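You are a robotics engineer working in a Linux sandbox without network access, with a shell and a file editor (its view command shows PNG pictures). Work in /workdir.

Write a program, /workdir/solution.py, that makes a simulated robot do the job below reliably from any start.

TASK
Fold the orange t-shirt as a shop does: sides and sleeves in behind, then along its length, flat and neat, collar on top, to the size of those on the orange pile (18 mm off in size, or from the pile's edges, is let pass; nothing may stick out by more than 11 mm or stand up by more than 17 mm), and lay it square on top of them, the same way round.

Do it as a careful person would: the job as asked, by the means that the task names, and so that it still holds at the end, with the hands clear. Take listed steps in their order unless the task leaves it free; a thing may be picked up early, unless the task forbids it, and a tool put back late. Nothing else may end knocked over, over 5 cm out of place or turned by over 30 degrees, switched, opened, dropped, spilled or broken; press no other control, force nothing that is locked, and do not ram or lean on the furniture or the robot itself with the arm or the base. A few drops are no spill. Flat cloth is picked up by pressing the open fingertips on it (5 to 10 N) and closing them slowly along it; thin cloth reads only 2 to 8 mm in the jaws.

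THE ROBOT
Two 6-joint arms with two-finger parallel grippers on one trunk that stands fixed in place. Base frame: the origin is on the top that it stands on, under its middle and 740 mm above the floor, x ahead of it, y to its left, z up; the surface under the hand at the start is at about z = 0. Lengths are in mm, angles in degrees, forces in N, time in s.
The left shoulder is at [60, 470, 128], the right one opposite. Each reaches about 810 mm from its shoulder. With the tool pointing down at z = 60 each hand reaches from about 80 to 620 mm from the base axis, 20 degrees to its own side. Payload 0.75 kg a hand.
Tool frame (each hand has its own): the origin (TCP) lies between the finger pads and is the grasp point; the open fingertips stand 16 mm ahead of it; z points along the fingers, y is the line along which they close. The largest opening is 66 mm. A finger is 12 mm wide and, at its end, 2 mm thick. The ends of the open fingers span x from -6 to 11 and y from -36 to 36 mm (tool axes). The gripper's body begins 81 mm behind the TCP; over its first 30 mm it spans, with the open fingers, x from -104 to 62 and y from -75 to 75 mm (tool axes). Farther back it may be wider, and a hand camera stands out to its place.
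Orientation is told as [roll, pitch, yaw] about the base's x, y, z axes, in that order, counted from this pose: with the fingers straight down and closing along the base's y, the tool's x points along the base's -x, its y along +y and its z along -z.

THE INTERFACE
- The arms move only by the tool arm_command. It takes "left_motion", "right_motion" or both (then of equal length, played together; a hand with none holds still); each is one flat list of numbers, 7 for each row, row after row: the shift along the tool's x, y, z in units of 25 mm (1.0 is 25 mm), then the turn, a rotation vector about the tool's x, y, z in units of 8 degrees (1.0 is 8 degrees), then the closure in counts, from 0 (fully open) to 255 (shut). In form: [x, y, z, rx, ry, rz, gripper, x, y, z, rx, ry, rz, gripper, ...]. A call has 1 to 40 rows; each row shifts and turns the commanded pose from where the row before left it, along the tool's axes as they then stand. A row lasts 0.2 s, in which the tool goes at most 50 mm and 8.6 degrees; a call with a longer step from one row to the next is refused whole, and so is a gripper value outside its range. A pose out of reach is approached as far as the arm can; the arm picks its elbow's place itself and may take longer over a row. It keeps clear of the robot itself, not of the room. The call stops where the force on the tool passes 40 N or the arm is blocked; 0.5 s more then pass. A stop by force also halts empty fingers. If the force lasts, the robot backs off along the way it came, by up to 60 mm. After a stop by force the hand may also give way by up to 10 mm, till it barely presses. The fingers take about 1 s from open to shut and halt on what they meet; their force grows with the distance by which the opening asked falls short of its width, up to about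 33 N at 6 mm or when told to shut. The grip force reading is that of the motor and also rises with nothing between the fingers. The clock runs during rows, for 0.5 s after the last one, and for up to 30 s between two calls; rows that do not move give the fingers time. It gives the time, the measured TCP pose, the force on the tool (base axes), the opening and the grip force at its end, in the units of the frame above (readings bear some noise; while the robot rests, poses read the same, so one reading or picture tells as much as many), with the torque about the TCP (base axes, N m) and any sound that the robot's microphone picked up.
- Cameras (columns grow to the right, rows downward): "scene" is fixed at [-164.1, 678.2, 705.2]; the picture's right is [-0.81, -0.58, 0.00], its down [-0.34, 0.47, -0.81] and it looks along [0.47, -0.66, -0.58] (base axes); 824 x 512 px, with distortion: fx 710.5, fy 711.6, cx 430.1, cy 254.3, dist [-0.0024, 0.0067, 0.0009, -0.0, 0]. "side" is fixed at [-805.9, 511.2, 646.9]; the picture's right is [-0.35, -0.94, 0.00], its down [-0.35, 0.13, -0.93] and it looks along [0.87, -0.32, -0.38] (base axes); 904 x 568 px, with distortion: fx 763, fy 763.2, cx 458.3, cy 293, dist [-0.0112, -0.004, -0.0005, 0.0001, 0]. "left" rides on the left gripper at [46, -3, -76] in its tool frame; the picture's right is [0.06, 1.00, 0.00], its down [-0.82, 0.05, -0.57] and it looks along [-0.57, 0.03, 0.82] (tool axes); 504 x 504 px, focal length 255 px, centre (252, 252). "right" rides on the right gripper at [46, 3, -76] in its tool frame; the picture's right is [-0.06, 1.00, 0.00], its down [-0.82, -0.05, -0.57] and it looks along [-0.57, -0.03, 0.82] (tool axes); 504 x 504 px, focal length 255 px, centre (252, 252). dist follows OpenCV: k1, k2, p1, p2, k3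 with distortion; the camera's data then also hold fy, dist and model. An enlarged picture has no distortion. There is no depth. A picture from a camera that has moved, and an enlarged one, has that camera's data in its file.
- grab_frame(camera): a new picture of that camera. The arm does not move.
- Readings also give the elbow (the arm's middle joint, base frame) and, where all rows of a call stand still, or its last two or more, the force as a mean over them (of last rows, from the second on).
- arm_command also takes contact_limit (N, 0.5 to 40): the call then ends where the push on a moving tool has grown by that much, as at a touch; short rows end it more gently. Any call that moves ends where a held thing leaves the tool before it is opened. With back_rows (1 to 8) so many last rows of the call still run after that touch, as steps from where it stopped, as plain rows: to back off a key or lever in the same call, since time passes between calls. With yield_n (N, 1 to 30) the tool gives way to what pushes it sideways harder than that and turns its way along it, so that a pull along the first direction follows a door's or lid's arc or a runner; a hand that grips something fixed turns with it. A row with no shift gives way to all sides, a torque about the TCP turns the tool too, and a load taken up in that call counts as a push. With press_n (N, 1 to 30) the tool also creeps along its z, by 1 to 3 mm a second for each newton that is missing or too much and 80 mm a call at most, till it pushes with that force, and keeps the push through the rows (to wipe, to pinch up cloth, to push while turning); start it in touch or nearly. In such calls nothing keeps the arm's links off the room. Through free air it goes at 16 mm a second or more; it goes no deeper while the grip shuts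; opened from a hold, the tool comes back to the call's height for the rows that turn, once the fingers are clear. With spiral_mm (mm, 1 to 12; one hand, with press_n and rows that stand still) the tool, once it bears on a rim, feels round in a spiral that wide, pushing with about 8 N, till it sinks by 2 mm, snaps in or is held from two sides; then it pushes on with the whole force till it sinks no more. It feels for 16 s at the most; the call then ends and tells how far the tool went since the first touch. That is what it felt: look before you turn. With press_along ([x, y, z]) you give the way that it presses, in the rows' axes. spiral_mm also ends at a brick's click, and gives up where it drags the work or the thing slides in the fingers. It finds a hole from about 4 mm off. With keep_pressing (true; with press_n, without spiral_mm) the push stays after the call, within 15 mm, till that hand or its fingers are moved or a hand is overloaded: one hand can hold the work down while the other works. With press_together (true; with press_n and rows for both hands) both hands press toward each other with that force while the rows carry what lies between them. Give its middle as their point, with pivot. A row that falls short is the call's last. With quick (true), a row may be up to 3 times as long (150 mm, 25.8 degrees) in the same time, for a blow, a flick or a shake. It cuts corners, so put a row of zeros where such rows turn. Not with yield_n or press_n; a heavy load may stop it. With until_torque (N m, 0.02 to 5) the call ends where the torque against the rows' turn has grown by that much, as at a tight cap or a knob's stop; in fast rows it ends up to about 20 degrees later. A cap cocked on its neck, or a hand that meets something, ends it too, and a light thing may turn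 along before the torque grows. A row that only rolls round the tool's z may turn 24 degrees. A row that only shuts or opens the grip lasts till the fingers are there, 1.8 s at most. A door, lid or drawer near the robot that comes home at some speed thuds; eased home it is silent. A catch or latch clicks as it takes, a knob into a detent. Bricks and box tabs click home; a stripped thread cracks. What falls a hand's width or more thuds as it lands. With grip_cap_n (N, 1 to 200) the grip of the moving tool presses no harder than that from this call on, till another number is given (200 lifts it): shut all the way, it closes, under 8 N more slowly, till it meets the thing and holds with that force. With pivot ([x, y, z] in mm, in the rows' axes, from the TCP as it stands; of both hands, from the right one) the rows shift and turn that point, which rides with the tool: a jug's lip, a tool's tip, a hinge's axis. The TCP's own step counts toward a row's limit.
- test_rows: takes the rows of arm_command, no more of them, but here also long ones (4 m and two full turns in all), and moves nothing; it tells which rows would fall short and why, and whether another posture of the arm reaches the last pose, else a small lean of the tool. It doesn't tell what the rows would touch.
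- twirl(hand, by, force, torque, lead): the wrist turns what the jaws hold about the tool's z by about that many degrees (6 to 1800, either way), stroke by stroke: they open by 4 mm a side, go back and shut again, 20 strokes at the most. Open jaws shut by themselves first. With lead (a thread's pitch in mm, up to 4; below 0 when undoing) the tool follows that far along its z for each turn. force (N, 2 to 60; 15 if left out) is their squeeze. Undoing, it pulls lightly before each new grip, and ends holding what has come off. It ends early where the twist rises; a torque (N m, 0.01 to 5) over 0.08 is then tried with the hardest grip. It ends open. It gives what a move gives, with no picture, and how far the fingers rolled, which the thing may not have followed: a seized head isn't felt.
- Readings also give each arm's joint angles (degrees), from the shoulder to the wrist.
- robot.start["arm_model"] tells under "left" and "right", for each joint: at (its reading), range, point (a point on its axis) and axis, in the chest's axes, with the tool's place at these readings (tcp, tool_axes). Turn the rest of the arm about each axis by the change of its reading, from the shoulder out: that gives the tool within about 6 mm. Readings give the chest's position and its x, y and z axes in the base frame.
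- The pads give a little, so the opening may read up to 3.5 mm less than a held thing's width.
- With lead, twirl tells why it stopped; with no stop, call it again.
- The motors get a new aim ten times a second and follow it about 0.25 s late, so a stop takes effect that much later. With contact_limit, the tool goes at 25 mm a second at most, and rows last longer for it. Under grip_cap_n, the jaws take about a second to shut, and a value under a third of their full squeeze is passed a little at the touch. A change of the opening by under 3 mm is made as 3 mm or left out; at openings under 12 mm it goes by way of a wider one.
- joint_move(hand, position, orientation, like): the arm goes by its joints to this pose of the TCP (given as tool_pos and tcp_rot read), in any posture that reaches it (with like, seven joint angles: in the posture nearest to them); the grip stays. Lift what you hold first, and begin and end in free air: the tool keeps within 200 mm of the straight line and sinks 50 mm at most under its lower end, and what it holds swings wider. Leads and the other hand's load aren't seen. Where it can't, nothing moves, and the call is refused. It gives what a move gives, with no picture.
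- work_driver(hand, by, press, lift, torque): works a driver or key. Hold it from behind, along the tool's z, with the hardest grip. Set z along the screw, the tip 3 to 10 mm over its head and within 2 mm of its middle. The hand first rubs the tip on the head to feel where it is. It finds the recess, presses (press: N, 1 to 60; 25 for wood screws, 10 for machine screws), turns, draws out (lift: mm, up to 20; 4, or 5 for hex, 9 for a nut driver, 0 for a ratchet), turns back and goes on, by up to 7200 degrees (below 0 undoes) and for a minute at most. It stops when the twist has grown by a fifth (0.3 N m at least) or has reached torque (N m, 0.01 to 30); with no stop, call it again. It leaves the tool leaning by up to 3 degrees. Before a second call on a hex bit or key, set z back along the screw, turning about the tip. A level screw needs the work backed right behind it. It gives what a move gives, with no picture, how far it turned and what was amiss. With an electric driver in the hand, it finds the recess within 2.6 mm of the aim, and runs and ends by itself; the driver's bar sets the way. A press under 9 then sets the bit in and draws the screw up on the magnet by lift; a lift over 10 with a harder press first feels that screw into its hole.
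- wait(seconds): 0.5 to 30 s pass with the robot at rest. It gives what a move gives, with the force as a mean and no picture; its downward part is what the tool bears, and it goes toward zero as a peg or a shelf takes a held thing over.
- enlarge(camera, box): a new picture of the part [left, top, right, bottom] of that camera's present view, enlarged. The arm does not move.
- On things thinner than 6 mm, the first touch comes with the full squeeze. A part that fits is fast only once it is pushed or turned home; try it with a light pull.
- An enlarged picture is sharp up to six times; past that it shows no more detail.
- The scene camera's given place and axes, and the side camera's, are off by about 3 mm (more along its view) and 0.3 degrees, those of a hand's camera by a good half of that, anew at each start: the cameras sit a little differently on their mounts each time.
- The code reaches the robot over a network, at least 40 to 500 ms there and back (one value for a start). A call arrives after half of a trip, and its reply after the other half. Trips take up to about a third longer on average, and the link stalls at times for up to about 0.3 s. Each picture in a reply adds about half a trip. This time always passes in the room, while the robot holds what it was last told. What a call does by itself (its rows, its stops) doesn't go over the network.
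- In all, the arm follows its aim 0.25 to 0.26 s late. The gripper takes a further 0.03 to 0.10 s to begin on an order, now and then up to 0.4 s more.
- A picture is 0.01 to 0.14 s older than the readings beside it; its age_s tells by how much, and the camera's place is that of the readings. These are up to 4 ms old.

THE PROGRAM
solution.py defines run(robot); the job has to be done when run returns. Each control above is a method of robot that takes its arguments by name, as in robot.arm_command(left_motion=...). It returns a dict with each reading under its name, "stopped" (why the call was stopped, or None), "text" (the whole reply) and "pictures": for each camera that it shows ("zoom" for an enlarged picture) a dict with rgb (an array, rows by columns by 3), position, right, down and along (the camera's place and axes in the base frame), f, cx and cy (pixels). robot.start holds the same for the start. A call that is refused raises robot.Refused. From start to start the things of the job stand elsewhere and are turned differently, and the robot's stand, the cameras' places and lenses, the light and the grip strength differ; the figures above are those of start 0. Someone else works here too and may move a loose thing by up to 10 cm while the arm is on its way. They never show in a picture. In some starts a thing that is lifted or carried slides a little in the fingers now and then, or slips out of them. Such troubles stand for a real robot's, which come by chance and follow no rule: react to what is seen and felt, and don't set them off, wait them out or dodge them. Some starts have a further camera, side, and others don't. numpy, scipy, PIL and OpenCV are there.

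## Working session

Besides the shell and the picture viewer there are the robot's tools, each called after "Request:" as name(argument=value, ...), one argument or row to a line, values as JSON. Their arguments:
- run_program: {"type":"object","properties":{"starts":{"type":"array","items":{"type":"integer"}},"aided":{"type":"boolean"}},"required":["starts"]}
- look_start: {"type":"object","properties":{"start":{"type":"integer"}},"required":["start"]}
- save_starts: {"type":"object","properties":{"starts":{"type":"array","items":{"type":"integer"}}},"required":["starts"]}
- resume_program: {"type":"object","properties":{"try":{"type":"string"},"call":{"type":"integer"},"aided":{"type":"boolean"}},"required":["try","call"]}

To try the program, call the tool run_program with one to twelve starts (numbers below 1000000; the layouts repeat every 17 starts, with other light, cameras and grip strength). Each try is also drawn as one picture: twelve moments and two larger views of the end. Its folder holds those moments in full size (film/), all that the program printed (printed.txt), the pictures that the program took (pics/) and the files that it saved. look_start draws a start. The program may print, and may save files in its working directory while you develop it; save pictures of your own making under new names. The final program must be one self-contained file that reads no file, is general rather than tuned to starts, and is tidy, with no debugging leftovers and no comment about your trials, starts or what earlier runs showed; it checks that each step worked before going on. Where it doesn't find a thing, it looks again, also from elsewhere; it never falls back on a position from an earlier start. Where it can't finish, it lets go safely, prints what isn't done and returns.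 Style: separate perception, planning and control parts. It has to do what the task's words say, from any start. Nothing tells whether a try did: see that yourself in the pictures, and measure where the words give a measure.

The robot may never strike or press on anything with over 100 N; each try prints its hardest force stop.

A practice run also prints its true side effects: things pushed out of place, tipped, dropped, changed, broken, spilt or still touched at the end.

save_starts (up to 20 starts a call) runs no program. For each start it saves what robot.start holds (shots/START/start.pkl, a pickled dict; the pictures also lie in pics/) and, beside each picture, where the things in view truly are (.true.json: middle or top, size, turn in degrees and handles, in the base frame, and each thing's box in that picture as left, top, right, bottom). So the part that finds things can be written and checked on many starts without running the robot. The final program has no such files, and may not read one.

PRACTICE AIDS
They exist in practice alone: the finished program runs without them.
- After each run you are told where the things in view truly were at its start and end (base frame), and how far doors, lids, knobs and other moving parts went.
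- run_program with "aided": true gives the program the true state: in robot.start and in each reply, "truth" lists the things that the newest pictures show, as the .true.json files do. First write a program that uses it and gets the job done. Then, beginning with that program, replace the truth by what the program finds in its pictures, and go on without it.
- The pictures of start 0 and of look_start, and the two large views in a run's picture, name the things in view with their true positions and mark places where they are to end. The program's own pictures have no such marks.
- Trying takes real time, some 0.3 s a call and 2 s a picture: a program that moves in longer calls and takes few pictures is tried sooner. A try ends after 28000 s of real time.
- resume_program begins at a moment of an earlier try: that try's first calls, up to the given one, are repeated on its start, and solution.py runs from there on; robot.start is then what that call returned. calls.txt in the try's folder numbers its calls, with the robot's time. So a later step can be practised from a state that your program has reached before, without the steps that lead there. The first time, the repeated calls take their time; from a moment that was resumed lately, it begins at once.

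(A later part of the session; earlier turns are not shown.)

```bash
cd /workdir; cat src/40_shirt.py src/45_folded.py
```

```text
# =============================================================================
# Perception: the shirt's shape
# =============================================================================

# One half of the flat shirt, as (along, across) from its middle; `along` runs towards the collar.
HEM_CORNER, ARMPIT, CUFF = np.array([-242.0, 168.0]), np.array([34.0, 168.0]), np.array([24.0, 207.0])
SLEEVE_TIP, SHOULDER_END, NECK_POINT = np.array([116.0, 265.0]), np.array([194.0, 149.0]), np.array([242.0, 56.0])
HALF_PATTERN = np.array([HEM_CORNER, ARMPIT, CUFF, SLEEVE_TIP, SHOULDER_END, NECK_POINT, (231.0, 32.0), (227.0, 10.0)])
DISC_ALONG = 115.0
SHIRT_LENGTH = NECK_POINT[0] - HEM_CORNER[0]


def both_halves(half):
    """A closed, anticlockwise polygon from its left half, given from the hem up."""
    return np.vstack([half * [1, -1], half[::-1]])


def mirrored(point, side):
    return np.asarray(point) * [1, side]


class Outline:
    """Evenly spaced points round an anticlockwise polygon, with their outward normals."""
    STEP = 4.0

    def __init__(self, polygon):
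        ring = np.vstack([polygon, polygon[:1]])
        self.points = resample(ring, max(int(norm(np.diff(ring, axis=0)).sum() / self.STEP), 12))[:-1]
        self.normals = -left_of(unit(np.roll(self.points, -2, 0) - np.roll(self.points, 2, 0)))

    @classmethod
    def of(cls, top, mask=None):
        """The outline of the cloth in a top view; `real` tells where its edge was seen."""
        mask = top.mask if mask is None else mask
        contour = max(cv2.findContours(mask.astype(np.uint8), cv2.RETR_EXTERNAL, cv2.CHAIN_APPROX_NONE)[0], key=len)
        polygon = ndimage.gaussian_filter1d(top.grid.to_table(contour[:, 0]), 1.0, axis=0, mode="wrap")
        outline = cls(polygon if cv2.contourArea(polygon.astype(np.float32), True) > 0 else polygon[::-1])
        outline.points += outline.normals * top.grid.step / 2
        outline.real = top.grid.sample(top.seen, outline.points + 7 * outline.normals) > 0.5
        return outline

    def sharpness(self, reach=24.0):
        """By how many degrees the outline turns round each point, and the direction in which that corner points."""
        steps = int(reach / self.STEP)
        before = unit(self.points - np.roll(self.points, steps, 0))
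        after = unit(np.roll(self.points, -steps, 0) - self.points)
        return wrap(bearing(after) - bearing(before)), -left_of(unit(before + after))


PATTERN_POLYGON = both_halves(HALF_PATTERN)
PATTERN = Outline(PATTERN_POLYGON)
_along, _across = PATTERN.points.T
PARTS = {"whole": np.ones(len(_along), bool), "collar": (_along > SHOULDER_END[0]) & (np.abs(_across) < 130)}
for _side in (1, -1):
    PARTS["half", _side] = _side * _across > -NECK_POINT[1] - 5
    PARTS["shoulder", _side] = PARTS["half", _side] & (_along > CUFF[0] - 1)


class PatternMatcher:
    """Lays the pattern of the flat shirt, or a part of it, on an outline."""

    def __init__(self, top):
        self.outline = Outline.of(top)
        self.points, self.normals = self.outline.points[self.outline.real], self.outline.normals[self.outline.real]
        self.tree = cKDTree(np.hstack([self.points, 22.0 * self.normals]))

    def nearest(self, frame, part):
        """For the pattern's points: their places, the outline's like points, and how far off these are."""
        places, normals = frame.point(*PATTERN.points[part].T), PATTERN.normals[part] @ frame.axes()
        distance, index = self.tree.query(np.hstack([places, 22.0 * normals]))
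        return places, index, distance

    def support(self, frame, part, tolerance=9.0):
        """The share of a part of the pattern that the outline follows."""
        return np.mean(self.nearest(frame, PARTS[part])[2] < tolerance)

    def refine(self, frame, part):
        for scale in (14, 10, 8, 6, 5, 5):
            places, index, distance = self.nearest(frame, PARTS[part])
            weight = 1 / (1 + (distance / scale) ** 2)
            normals, lever = self.normals[index], left_of(places - frame.centre) / 200.0
            slopes = np.column_stack([normals, np.sum(normals * lever, 1)]) * weight[:, None]
            misses = np.sum((self.points[index] - places) * normals, 1) * weight
            step = np.linalg.solve(slopes.T @ slopes + 0.05 * np.eye(3), slopes.T @ misses)
            frame = shirt_frame(frame.centre + step[:2], bearing(frame.ahead) + np.degrees(step[2] / 200.0))
        return frame

    def guesses(self, part, count=10):
        """Places of the pattern that many pairs of like edges vote for."""
        model, facing = PATTERN.points[PARTS[part]][::2], bearing(PATTERN.normals[PARTS[part]][::2])
        middle = model.mean(0)
        grid = Grid(self.points.min(0) - 300, self.points.max(0) + 300, 8.0)
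        peaks = []
        for angle in np.arange(0.0, 360.0, 4.0):
            axes = shirt_frame(np.zeros(2), angle).axes()
            seen, known = np.nonzero(np.abs(wrap(bearing(self.normals)[:, None] - facing - angle)) < 14)
            column, row = np.round(grid.to_pixels(self.points[seen] - (model[known] - middle) @ axes)).astype(int).T
            keep = (np.minimum(row, column) >= 0) & (row < grid.shape[0]) & (column < grid.shape[1])
            votes = np.bincount(row[keep] * grid.shape[1] + column[keep], minlength=np.prod(grid.shape))
            votes = cv2.GaussianBlur(votes.reshape(grid.shape).astype(np.float32), (0, 0), 0.9)
            best = np.unravel_index(votes.argmax(), grid.shape)
            peaks.append((votes[best], shirt_frame(grid.to_table(best[::-1]) - middle @ axes, angle)))
        chosen = []
        for _, frame in sorted(peaks, key=lambda peak: -peak[0]):
            if all(frame.ahead @ other.ahead < 0.985 for other in chosen):
                chosen.append(frame)
        return chosen[:count]

    def fit(self, part):
        """The place of the shirt that suits a part of its pattern best."""
        frames = [self.refine(frame, part) for frame in self.guesses(part)]
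        return max(frames, key=lambda frame: self.support(frame, part) + 0.5 * self.support(frame, "whole"))

    def sleeve_tip(self, frame, side):
        """The end of a sleeve on the outline, whether it lies flat or crumpled; None if it is missing."""
        offsets = frame.local(self.points) * [1, side] - SLEEVE_TIP
        near = (norm(offsets) < 125.0) & (offsets[:, 0] > -75.0)
        if not near.any():
            return None
        return self.points[near][(offsets[near] @ [0.1, 1.0] - 0.2 * norm(offsets[near])).argmax()]


def shirt_frame(centre, angle):
    return Box(centre, heading(angle), SHIRT_LENGTH, 2 * HEM_CORNER[1])


def fingers_fit(top, wanted, closing, opening, reach=45.0):
    """The place nearest to the wanted one where both open fingertips come down on the cloth."""
    depth = ndimage.distance_transform_edt(top.mask) * top.grid.step - top.grid.step / 2
    offsets = np.mgrid[-reach:reach + 1:1.5, -reach:reach + 1:1.5].reshape(2, -1).T
    along = heading(closing)
    ends = np.array([way * opening / 2 * along + aside * left_of(along) for way in (1, -1) for aside in (-5.0, 5.0)])
    inside = top.grid.sample(depth, wanted + offsets[:, None] + ends).min(1)
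    return at_height(wanted + offsets[(norm(offsets) + 12.0 * np.maximum(2.5 - inside, 0)).argmin()], 0.0)


def find_collar(matcher):
    """The shirt's frame as its collar or a shoulder shows it, and whether the collar lies flat; None in a heap."""
    needs = {"collar": (8.0, 0.85), ("shoulder", 1): (10.0, 0.78), ("shoulder", -1): (10.0, 0.78)}
    best = 0.0, None, False
    for anchor in PARTS:
        frame = matcher.fit(anchor)
        own = {part: matcher.refine(frame, part) for part in needs}
        flat = [part for part, (tolerance, share) in needs.items() if matcher.support(own[part], part, tolerance) > share]
        if flat:
            frame = own[flat[0]]
            score = matcher.support(frame, "whole", 16.0) + 0.1 * len(flat)
            if score > best[0] and np.mean(depth_inside(frame.corners(110.0), matcher.points) > 0) > 0.97:
                best = score, frame, "collar" in flat
    return best[1:]


def find_hems(outline):
    """Frames for the straight edges between two square corners that could be the hem, the likeliest first."""
    points, count = outline.points, len(outline.points)
    sharp = outline.sharpness(32.0)[0]
    corners = np.nonzero((sharp > 48.0) & (sharp == ndimage.maximum_filter1d(sharp, 13, mode="wrap")) & outline.real)[0]
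    found = []
    for first, last in itertools.permutations(corners, 2):
        width = norm(points[last] - points[first])
        if 255.0 < width < 352.0:
            ahead = left_of(unit(points[last] - points[first]))
            frame = Box((points[first] + points[last]) / 2 - HEM_CORNER[0] * ahead, ahead, SHIRT_LENGTH, width)
            edge = frame.local(points[(first + np.arange((last - first) % count)) % count])[:, 0] - HEM_CORNER[0]
            sides = np.array([points[(first - 28) % count] - points[first], points[(last + 28) % count] - points[last]])
            slant = np.abs(wrap(bearing(sides) - bearing(ahead))).max()
            if np.abs(edge).max() < 26.0 and slant < 30.0 and frame.local(points)[:, 0].max() > 45.0:
                found.append((np.abs(edge).mean() + slant / 3 + abs(width - 2 * HEM_CORNER[1]) / 6, frame))
    return [frame for _, frame in sorted(found, key=lambda option: option[0])]


def face_up(top, frame, presumed):
    """Whether the print shows where it would on a shirt that lies so with its front up; as presumed if none shows."""
    printed = top.grid.morph(top.mask, cv2.MORPH_ERODE, 5) & ~top.orange
    offset = frame.local(top.grid.points()[printed]) - [DISC_ALONG, 0.0]
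    if len(offset) * top.grid.step ** 2 < 200:
        return presumed
    on_disc = norm(offset) < DISC_RADIUS + 25
    on_text = (np.abs(offset + [TEXT_BELOW_DISC, 0.0]) < np.array(TEXT_SIZE) / 2 + 14).all(1)
    return on_text.sum() * top.grid.step ** 2 > 300 and np.sum(on_disc | on_text) > 0.7 * len(offset)


class Sighting:
    """What a top view shows of the unfolded shirt: frames for its collar end and its hem, where these are found."""

    def __init__(self, top, presumed_up=False):
        self.top, self.matcher = top, PatternMatcher(top)
        self.collar, collar_flat = find_collar(self.matcher)
        hems = [hem for hem in find_hems(self.matcher.outline) if self.collar is None or self.agree(hem, 90.0, 35.0)]
        self.hem = hems[0] if hems else None
        self.face_up = any(face_up(top, frame, presumed_up and not collar_flat) for frame in (self.hem, self.collar) if frame)
        self.flat = bool(collar_flat and self.hem and self.agree(self.hem, 58.0, 14.0) and self.hem.width > V['flat_hem'])

    def agree(self, hem, distance, angle):
        return (np.abs(hem.offset_from(self.collar)) < [distance, angle]).all()


# =============================================================================
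# Perception: the shirt while it is being folded
# =============================================================================

def straight_edge(outline, frame, side):
    """The line that the outline follows along one side of a frame: offset, slope, and how far it strays; None if unseen."""
    along, across = (frame.local(outline.points) * [1, side]).T
    on_edge = outline.real & (side * outline.normals @ left_of(frame.ahead) > 0.7) & (along > -215) & (along < 190) & (across > 30)
    if on_edge.sum() < 50:
        return None
    along, across, weight = along[on_edge], across[on_edge], np.ones(on_edge.sum())
    for _ in range(5):
        slope, offset = np.polyfit(along, across, 1, w=weight)
        misses = across - offset - slope * along
        weight = 1 / np.sqrt(1 + (misses / 3.0) ** 2)
    return offset, slope, np.percentile(np.abs(misses), 97)


def cloth_ends(top, frame, across):
    """How far along a frame the cloth begins and ends, at this distance from its middle line."""
    along = np.arange(-320.0, 321.0)
    covered = top.grid.sample(top.mask, frame.point(along[:, None], across + np.linspace(-10.0, 10.0, 5))).mean(1) > 0.5
    return along[covered][[0, -1]] if covered.any() else np.zeros(2)


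def centred(top, strip):
    """The strip, slid along till it ends at the cloth's neck points, with the length that the cloth has."""
    hem, neck = np.mean([cloth_ends(top, strip, side * NECK_POINT[1]) for side in (1, -1)], 0) + [0.0, 3.0]
    return replace(strip, centre=strip.point(neck - NECK_POINT[0], 0.0), length=neck - hem)


def print_offset(top, frame):
    """How far the printed disc is from where it belongs in a frame, in the frame's axes; None if it isn't seen whole."""
    near = norm(top.grid.points() - frame.point(DISC_ALONG, 0.0)) < 130.0
    disc, score = find_disc(top.rgb * near[..., None], top.grid)
    return frame.local(disc) - [DISC_ALONG, 0.0] if score > 0.5 else None


def measure_half_folded(top, expected, side, width):
    """The strip of this width that begins at the crease of a shirt with one side folded in; None if that fold is amiss."""
    crease = straight_edge(Outline.of(top), expected, side)
    if crease is None:
        return None
    offset, slope, strays = crease
    angle = bearing(expected.ahead) + side * np.degrees(np.arctan(slope))
    strip = centred(top, Box(expected.point(0.0, side * (offset - width / 2)), heading(angle), SHIRT_LENGTH, width))
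    disc = print_offset(top, strip)
    hem, shoulder = cloth_ends(top, strip, -side * width / 2)
    trace("half", offset, np.degrees(slope), strays, strip.length, disc, hem, shoulder)
    if disc is None or norm(disc) > V['disc_tol'] or strays > V['stray_tol'] or abs(strip.length - SHIRT_LENGTH) > V['length_tol'] or shoulder - hem < 395.0:
        return None
    return strip


def measure_strip(top, expected):
    """The strip that is left with both sides folded in; None if it isn't straight, even and of the right size."""
    outline = Outline.of(top)
    edges = [straight_edge(outline, expected, side) for side in (1, -1)]
    if None in edges:
        return None
    (left, left_slope, left_strays), (right, right_slope, right_strays) = edges
    angle = bearing(expected.ahead) + np.degrees(np.arctan((left_slope - right_slope) / 2))
    strip = centred(top, Box(expected.point(0.0, (left - right) / 2), heading(angle), SHIRT_LENGTH, left + right))
    taper = abs(left_slope + right_slope) * SHIRT_LENGTH / 2
    disc = print_offset(top, strip)
    trace("strip", strip.length, strip.width, taper, left_strays, right_strays, disc)
    if (disc is None or norm(disc) > V['disc_tol'] or max(left_strays, right_strays) > V['stray_tol']
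            or abs(strip.length - SHIRT_LENGTH) > V['length_tol'] or abs(strip.width - expected.width) + taper > V['width_tol']):
        return None
    return strip
```

```bash
cd /workdir; cat src/50_armplan.py src/52_routes.py
```

```text
# =============================================================================
# Planning: arm motions
# =============================================================================

# Spheres (x, y, z, radius) that cover a hand, in its tool frame.
HAND_SPHERES = np.array([(0, 0, -50, 32), (0, 50, -98, 30), (0, -50, -98, 30), (-74, 0, -112, 33),
                         (32, 0, -100, 30), (0, 0, -145, 45), (0, 0, -200, 45)], float)
ARM_RADII = np.r_[HAND_SPHERES[:, 3], [42.0] * 4]
# Spheres that cover the camera post between the arms and the arms' feet.
STAND_SPHERES = np.array([(0, 0, 10, 52), (0, 0, 70, 45)] + [(-0.2 * (z - 70), 0, z, 30) for z in range(120, 760, 40)]
                         + [(60, side * 470, z, radius) for side in (1, -1) for z, radius in ((-30, 115), (80, 75), (160, 55))],
                         float)
AWKWARD, IMPOSSIBLE = 200.0, 1e4             # the costs of a path near the arms' limits, and of one beyond them
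TILT_STEP = 7.5
TILTS = TILT_STEP * np.stack(np.mgrid[-18:19, -18:19], -1)


def hand_spheres(tcp, axes):
    return tcp[..., None, :] + HAND_SPHERES[:, :3] @ np.swapaxes(axes, -1, -2)


def sphere_gap(centres, radii, other_centres, other_radii):
    gaps = norm(centres[..., :, None, :] - other_centres[..., None, :, :]) - radii[:, None] - other_radii
    return gaps.min((-1, -2))


def clearance(tcp, axes, floor=0.0):
    """The gap between a hand's body and the table or the robot's stand."""
    centres = hand_spheres(tcp, axes)
    stand = sphere_gap(centres, HAND_SPHERES[:, 3], STAND_SPHERES[:, :3], STAND_SPHERES[:, 3])
    return np.minimum(stand, (centres[..., 1:, 2] - HAND_SPHERES[1:, 3]).min(-1) - floor)


def arm_spheres(hand, tcp, axes):
    """The middles of the spheres that cover a hand and its forearm."""
    elbow, wrist = arm_points(hand, inverse(hand, tcp, axes))[:2]
    forearm = wrist[..., None, :] + np.array([[0.2], [0.45], [0.7], [0.95]]) * (elbow - wrist)[..., None, :]
    return np.concatenate([hand_spheres(tcp, axes), forearm], -2)


def arms_gap(first, second):
    return sphere_gap(first, ARM_RADII, second, ARM_RADII)


def leaned(tilt, spin):
    """Tool axes: turned by `spin` about the vertical, then the fingers swung towards the `tilt` vector."""
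    tilt = np.asarray(tilt, float)
    swing = from_rotvec(at_height(-left_of(tilt), 0.0).reshape(-1, 3)).reshape(tilt.shape[:-1] + (3, 3))
    return swing @ turn(2, spin) @ TOOL_DOWN


def tilt_and_spin(axes):
    pointing = axes[:, 2]
    tilt = unit(pointing[:2]) * np.degrees(np.arccos(np.clip(-pointing[2], -1, 1)))
    return tilt, bearing(-(TOOL_DOWN @ leaned(tilt, 0.0).T @ axes)[:2, 0])


@dataclass
class Path:
    """Tool poses, close enough together to be joined by straight steps."""
    tcp: np.ndarray
    axes: np.ndarray

    def __add__(self, other):
        return Path(np.concatenate([self.tcp, other.tcp]), np.concatenate([self.axes, other.axes]))

    def at(self, index):
        """The poses at fractional indices."""
        low = np.clip(np.floor(index).astype(int), 0, len(self.tcp) - 2)
        part = (index - low)[:, None]
        twist = to_rotvec(np.swapaxes(self.axes[low], 1, 2) @ self.axes[low + 1])
        return Path(self.tcp[low] * (1 - part) + self.tcp[low + 1] * part, self.axes[low] @ from_rotvec(twist * part))

    def stretched(self, count):
        return self.at(np.linspace(0, len(self.tcp) - 1, count))

    def effort(self, speed, turning):
        """The rows that each step takes at these limits."""
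        twist = to_rotvec(np.swapaxes(self.axes[:-1], 1, 2) @ self.axes[1:])
        return np.maximum(norm(np.diff(self.tcp, axis=0)) / speed, norm(twist) / turning)


def straight_path(*poses):
    return Path(np.array([pose[0] for pose in poses]), np.array([pose[1] for pose in poses]))


def wrist_reach(joints):
    """How far the wrist is out from the shoulder's upright axis."""
    return (UPPER_ARM * np.sin(np.radians(joints[..., 1] + ARM_KINK))
            + FOREARM * np.sin(np.radians(joints[..., 1] + joints[..., 2])))


def free_path(hand, start, goal, floor=70.0):
    """A move through the air by the joints, raised where it would dip or graze the stand."""
    share = np.linspace(0.0, 1.0, 31)[:, None]
    first, last = inverse(hand, *start), inverse(hand, *goal)
    lowest = min(floor, start[0][2], goal[0][2]) - 2.0
    wanted = min(15.0, clearance(*start) - 1, clearance(*goal) - 1)
    best = None
    for draw_in in (0.0, 10.0, 20.0, 30.0, 45.0):
        joints = first + (last - first) * share + np.sin(np.pi * share) * [0, -draw_in, 0.4 * draw_in, 0, 0, 0]
        path = Path(*forward(hand, joints))
        slack = min(path.tcp[:, 2].min() - lowest, clearance(path.tcp, path.axes).min() - wanted,
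                    wrist_reach(joints).min() - 60.0)
        if best is None or slack > best[0]:
            best = slack, path
        if slack >= 0:
            break
    return best[1]


def carry_path(hand, tips, spins, first_tilt, wish=np.zeros(2), partner=None):
    """Tool poses that put the fingertips along `tips`, leaning no more than reach and room demand.

    Returns the path and its cost, which is above IMPOSSIBLE where some pose can't be had.
    """
    count = len(tips)
    spins = np.broadcast_to(spins, (count,))
    axes = leaned(TILTS, 0.0) @ (TOOL_DOWN @ turn(2, spins) @ TOOL_DOWN)[:, None, None]
    tcp = tips[:, None, None] - TIP * axes[..., 2]
    slack = joint_slack(inverse(hand, tcp, axes))
    wish = np.broadcast_to(wish, (count, 2))
    cost = (norm(TILTS - wish[:, None, None]) / 45.0) ** 2 + 0.02 * np.maximum(10 - slack, 0) ** 2 + IMPOSSIBLE * (slack < 0)
    able = slack >= 0
    gap = np.zeros(slack.shape)
    gap[able] = clearance(tcp[able], axes[able])
    if partner is not None:
        others = arm_spheres(OTHER[hand], partner.tcp, partner.axes)[np.nonzero(able)[0]]
        gap[able] = np.minimum(gap[able], arms_gap(arm_spheres(hand, tcp[able], axes[able]), others) - 10)
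    cost += 0.02 * np.maximum(18 - gap, 0) ** 2 + IMPOSSIBLE * (gap < 0)
    cost[0] = 100.0 * norm(TILTS - first_tilt) ** 2
    cost[0] -= cost[0].min()
    near = np.mgrid[-2:3, -2:3]
    penalty = 0.12 * (near ** 2).sum(0) ** 1.5
    for k in range(1, count):
        cost[k] += ndimage.grey_erosion(cost[k - 1], structure=-penalty, mode="constant", cval=1e9)
    cell = np.array(np.unravel_index(cost[-1].argmin(), TILTS.shape[:2]))
    total, chosen = cost[-1].min(), [TILTS[tuple(cell)]]
    for k in range(count - 2, -1, -1):
        around = np.pad(cost[k], 2, constant_values=1e9)[cell[0]:cell[0] + 5, cell[1]:cell[1] + 5] + penalty
        cell = cell + np.unravel_index(around.argmin(), (5, 5)) - 2
        chosen.append(TILTS[tuple(cell)])
    tilts = ndimage.gaussian_filter1d(np.array(chosen[::-1]), 1.0, axis=0, mode="nearest")
    tilts[0] = first_tilt
    axes = leaned(tilts, spins)
    return Path(tips - TIP * axes[..., 2], axes), total


def pinch_cost(hand, point, spin, lean):
    """The cost of pinching so. Both fingertips must touch, so the hand can only lean across the line of closing."""
    axes = leaned(heading(spin) * lean[..., None], spin)
    tcp = point - TIP * axes[..., 2]
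    joints = inverse(hand, tcp, axes)
    slack = np.minimum(joint_slack(joints), joint_slack(inverse(hand, tcp + 50 * UP, axes)))
    gap = np.zeros(slack.shape)
    gap[slack > 0] = clearance(tcp[slack > 0], np.broadcast_to(axes, tcp.shape + (3,))[slack > 0], np.min(point[..., 2]))
    cost = ((lean / 25.0) ** 2 + (joints[..., 5] / 120.0) ** 2
            + 0.02 * np.maximum(10 - slack, 0) ** 2 + 0.01 * np.maximum(18 - gap, 0) ** 2)
    return np.where(gap < 4, np.inf, cost)


@dataclass
class Pinch:
    """A place to pinch, and the bearing along which the fingers should close, give or take `leeway`."""
    point: np.ndarray
    closing: float
    leeway: float = 60.0

    def options(self, hand, most=40):
        """Ways to set both fingertips down there, as arrays of costs, tilts and spins: one set for each way round the hand."""
        off, lean = (part.ravel() for part in np.meshgrid(
            np.linspace(-self.leeway, self.leeway, 2 * int(np.ceil(self.leeway / 7.5)) + 1), np.arange(-60.0, 61.0, TILT_STEP / 2)))
        sets = []
        for flip in (0.0, 180.0):
            spin = wrap(self.closing - 90.0 + off + flip)
            cost = pinch_cost(hand, self.point, spin, lean) + (off / min(self.leeway, 30.0)) ** 2
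            best = np.argsort(cost)[:min(np.isfinite(cost).sum(), most)]
            if len(best):
                sets.append((cost[best], heading(spin[best]) * lean[best, None], spin[best]))
        return sorted(sets, key=lambda option: option[0][0])

    def cost(self, hand):
        return min([costs[0] for costs, _, _ in self.options(hand)], default=np.inf)


def pinch_pairs(pinches):
    """Postures in which both hands make their pinches clear of each other, as (cost, tilt and spin by hand), the best first."""
    pairs = []
    for sets in itertools.product(*(pinches[hand].options(hand, 80) for hand in HANDS)):
        spheres = []
        for hand, (_, tilts, spins) in zip(HANDS, sets):
            axes = leaned(tilts, spins)
            spheres.append(arm_spheres(hand, pinches[hand].point - TIP * axes[..., 2], axes))
        gap = arms_gap(spheres[0][:, None], spheres[1])
        cost = sets[0][0][:, None] + sets[1][0] + 0.02 * np.maximum(32.0 - gap, 0) ** 2 + IMPOSSIBLE * (gap < 13.0)
        best = np.unravel_index(cost.argmin(), cost.shape)
        pairs.append((cost.min(), {hand: (tilts[k], spins[k]) for hand, (_, tilts, spins), k in zip(HANDS, sets, best)}))
    return sorted(pairs, key=lambda option: option[0])


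def plan_carry(routes, postures, turns=0.0, wish=np.zeros(2)):
    """Paths for one or both hands along their fingertip routes, and the cost of them.

    `postures` gives each hand's first tilt and spin; `turns` is how far the cloth has turned at each point.
    Hands that are close together point their fingers at each other, which keeps their bodies apart.
    """
    best = None, np.inf
    for order in itertools.permutations(routes):
        paths, total, partner = {}, 0.0, None
        for hand in order:
            (tilt, spin), found = postures[hand], (None, np.inf)
            across = (routes.get(OTHER[hand], routes[hand]) - routes[hand])[:, :2]
            inward = unit(across) * np.maximum(210.0 - norm(across), 0)[:, None] / 4.5
            for share in (1.0, 0.5, 0.0):
                twist = (1 - share) * np.abs(turns).max()
                if share == 1.0 or (twist > 0 and found[1] > AWKWARD):
                    path, effort = carry_path(hand, routes[hand], spin + share * turns, tilt, wish + inward, partner)
                    found = min(found, (path, twist + effort), key=lambda option: option[1])
            partner = paths[hand] = found[0]
            total += found[1]
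        if total < best[1]:
            best = paths, total
        if best[1] < AWKWARD / 2:
            break
    return best


def plan_pinch_and_carry(pinches, routes, turns, wish):
    """The same from two pinches that are still to be made."""
    best = None, np.inf
    for cost, postures in pinch_pairs(pinches):
        if cost < min(best[1], AWKWARD) and best[1] > AWKWARD / 5:
            paths, effort = plan_carry(routes, postures, turns, wish)
            best = min(best, (paths, cost + effort), key=lambda option: option[1])
    return best


class Lookouts:
    """A stock of arm postures from which a hand's camera looks down on the table."""

    def __init__(self, calibration):
        self.stock = {}
        random = np.random.default_rng(0)
        for hand in HANDS:
            joints = random.uniform([-72, -28, 26, -60, 25, -160], [72, 55, 140, 60, 118, 160], (120000, 6))
            _, wrist, tcp, axes = arm_points(hand, joints)
            keep = ((tcp[:, 0] > 120) & (tcp[:, 0] < 520) & (tcp[:, 2] > 170) & (axes[:, 2, 2] < -0.4)
                    & (SIDE[hand] * tcp[:, 1] > 120) & (SIDE[hand] * tcp[:, 1] < 460) & (SIDE[hand] * wrist[:, 1] > 120)
                    & (wrist_reach(joints) > 140))
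            joints, tcp, axes = joints[keep][:7000], tcp[keep][:7000], axes[keep][:7000]
            keep = clearance(tcp, axes) > 40
            self.stock[hand] = (joints[keep],) + calibration.camera_on_tool(hand, tcp[keep], axes[keep])

    def quality(self, hand, points):
        """How well each posture sees each point: 0 is not at all, 1 is from straight above."""
        _, position, axes = self.stock[hand]
        sight = points - position[:, None]
        local = sight @ axes
        pixels = np.clip(local[..., :2] / np.maximum(local[..., 2:], 1.0) * 255.0 + 252.0, 0, 503).astype(int)
        window = cv2.erode(HAND_WINDOW, np.ones((13, 13), np.uint8))
        distance = norm(sight)
        return window[pixels[..., 1], pixels[..., 0]] * (0.5 - 0.5 * sight[..., 2] / distance) * (1 - distance / 5000)

    def choose(self, hand, points, seen, now, avoid=()):
        """The posture that adds most to what is `seen` of the points, and what is seen with it."""
        joints, quality = self.stock[hand][0], self.quality(hand, points)
        gain = np.maximum(quality, seen).mean(1) + 0.15 * quality.mean(1) - 1.5e-4 * np.abs(joints - now).max(1)
        for other in avoid:
            gain -= 0.3 * np.exp(-(norm((joints - other) * [1.5, 1.5, 1, 1.5, 1, 0.5]) / 50.0) ** 2)
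        best = gain.argmax()
        return joints[best], np.maximum(quality[best], seen)


# =============================================================================
# Planning: where to hold the shirt, and the fingertips' routes
# =============================================================================

OPENING = 33.0                               # of the fingers, for a pinch
SIDE_ALLOWANCE = 9.0                         # a fold comes to lie so far outside the pinches that made it
TAUT = 4.0                                   # each hand draws so much outward to keep the cloth between them straight


@dataclass(frozen=True, eq=False)
class Hold:
    """Two places in the pattern by which the shirt is taken up, and how it is laid down from them."""
    grips: np.ndarray
    way: np.ndarray                          # the direction in which the hands draw it out
    depth: float                             # how far it hangs down
    closing: float                           # the fingers close along this bearing in the pattern ...
    leeway: float                            # ... give or take so much


def pair(along, across):
    return np.array([(along, across), (along, -across)])


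CREASE = PACKET_WIDTH / 2 - SIDE_ALLOWANCE
BY_SLEEVES = Hold(pair(111.0, 236.0), np.array([1.0, 0.0]), 353.0, 0.0, 75.0)
BY_HEM = Hold(pair(-221.0, 153.0), np.array([-1.0, 0.0]), 463.0, 0.0, 30.0)
BY_SIDE = {side: Hold(mirrored([(203.0, CREASE), (-230.0, CREASE)], side), np.array([0.0, side]),
                      SLEEVE_TIP[1] + CREASE, 90.0, 15.0) for side in (1, -1)}
BY_WAIST = Hold(pair(-5.0, 58.0), np.array([-1.0, 0.0]), 247.0, 0.0, 15.0)
FLAP_DEPTH = SLEEVE_TIP[1] - CREASE


@dataclass
class Grasp:
    """Where a hold's grips lie on the table, and the bearing along which the fingers close there."""
    hold: Hold
    points: np.ndarray
    closing: float
    face_up: bool                            # how the shirt should lie after it is laid by this grasp

    def pinches(self, hand):
        """The pinches for both hands, when `hand` takes the first grip."""
        return {who: Pinch(point, self.closing, self.hold.leeway) for who, point in zip((hand, OTHER[hand]), self.points)}

    def tips(self, hand):
        return dict(zip((hand, OTHER[hand]), self.points))

    def turned_over(self):
        return replace(self, points=self.points[::-1], face_up=not self.face_up)


def grasp_at(top, hold, frame, places, face_up=True):
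    closing = bearing(frame.ahead) + hold.closing
    return Grasp(hold, np.array([fingers_fit(top, place, closing, OPENING) for place in places]), closing, face_up)


def spreading_grasps(seen):
    """The grasps that bring the shirt nearer to lying flat with its front up."""
    grasps = []
    if seen.hem:
        along, across = BY_HEM.grips[0]
        hem = grasp_at(seen.top, BY_HEM, seen.hem, seen.hem.point(*pair(along, across + seen.hem.width / 2 - HEM_CORNER[1]).T),
                       seen.face_up)
        grasps.append(hem if seen.face_up else hem.turned_over())
    tips = [seen.matcher.sleeve_tip(seen.collar, side) for side in (1, -1)] if seen.collar else [None]
    if all(tip is not None for tip in tips):
        inward = (BY_SLEEVES.grips - pair(*SLEEVE_TIP)) @ seen.collar.axes()
        sleeves = grasp_at(seen.top, BY_SLEEVES, seen.collar, tips + inward, seen.face_up)
        grasps += [sleeves, sleeves.turned_over()]
    return grasps


def strip_to_be(seen):
    """The part of a flat shirt that is left when its sides are folded in."""
    collar, hem = seen.collar.point(NECK_POINT[0], 0.0), seen.hem.point(HEM_CORNER[0], 0.0)
    return Box(collar - NECK_POINT[0] * unit(collar - hem), unit(collar - hem), SHIRT_LENGTH, PACKET_WIDTH)


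def side_grasp(top, strip, side, allowance):
    """The grasp along the crease that is still to be made on this side of a strip."""
    hold = BY_SIDE[side]
    across = side * (strip.width / 2 - allowance)
    hem, shoulder = cloth_ends(top, strip, across)
    return grasp_at(top, hold, strip, strip.point([shoulder - V['shoulder_in'], hem + V['hem_in']], [across, across]))


def waist_grasp(top, strip):
    return grasp_at(top, BY_WAIST, strip, strip.point(*pair(V['waist'], V['waist_w']).T))


def laying_routes(tips, ends, way, depth, run_up, floor=0.0, peel=None, lift=14, descent=10):
    """Routes that lift the cloth till it hangs free, then draw it along `way` while they lower it to `ends`.

    With `peel` the hands first rise to the full height while they go along that vector.
    Returns the routes, and how far the line between the hands has turned at each of their points.
    """
    hands, way = list(tips), at_height(way, 0.0)
    first, last = np.array([tips[hand] for hand in hands]), np.array([ends[hand] for hand in hands])
    start, end = first.mean(0), last.mean(0)
    first_arm, last_arm = first[0] - start, last[0] - end
    top = at_height(end - way * (depth + run_up), floor + depth + V['clear'])
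    share = np.linspace(0.0, 1.0, lift + 1)
    if peel is None:
        rising = start + (top - start) * np.column_stack([share, share, np.sin(share * np.pi / 2)])
        turning = ease(share * 1.15)
    else:
        peeled = at_height(start[:2] + peel, depth)
        rising = np.vstack([np.linspace(start, peeled, lift // 2 + 1),
                            peeled + (top - peeled) * np.column_stack([share, share, ease(2.5 * share)])[2::2]])
        turning = np.r_[np.zeros(lift // 2 + 1), ease(share[2::2])]
    middle = np.vstack([rising, np.linspace(top, end, descent + 1)[1:]])
    facing = SIDE[hands[0]] * 90.0
    turn_by = (wrap(bearing(last_arm) - facing) - wrap(bearing(first_arm) - facing)) * (len(hands) - 1)
    turns = np.r_[turning, np.ones(descent)] * turn_by
    settled = ease(np.arange(len(middle)) / 5.0)
    length = norm(first_arm[:2]) + settled * (norm(last_arm[:2]) - norm(first_arm[:2]))
    arms = at_height(heading(bearing(first_arm) + turns) * length[:, None], first_arm[2] + settled * (last_arm[2] - first_arm[2]))
    return {hand: middle + sign * arms for hand, sign in zip(hands, (1, -1))}, turns


def tucking_routes(tips, way, count=8):
    """Routes that lift a crease till the flap beyond it hangs free, and lay it back with the flap underneath."""
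    middle, routes = np.mean(list(tips.values()), 0), {}
    for hand, tip in tips.items():
        taut = tip + TAUT * unit(tip - middle)
        top = taut + at_height(-way * V['tuck_in'], V['tuck_up'])
        routes[hand] = np.vstack([np.linspace(tip, top, count + 1), np.linspace(top, taut + at_height(way * V['tuck_out'], V['side_z']), count + 1)[1:]])
    return routes
```

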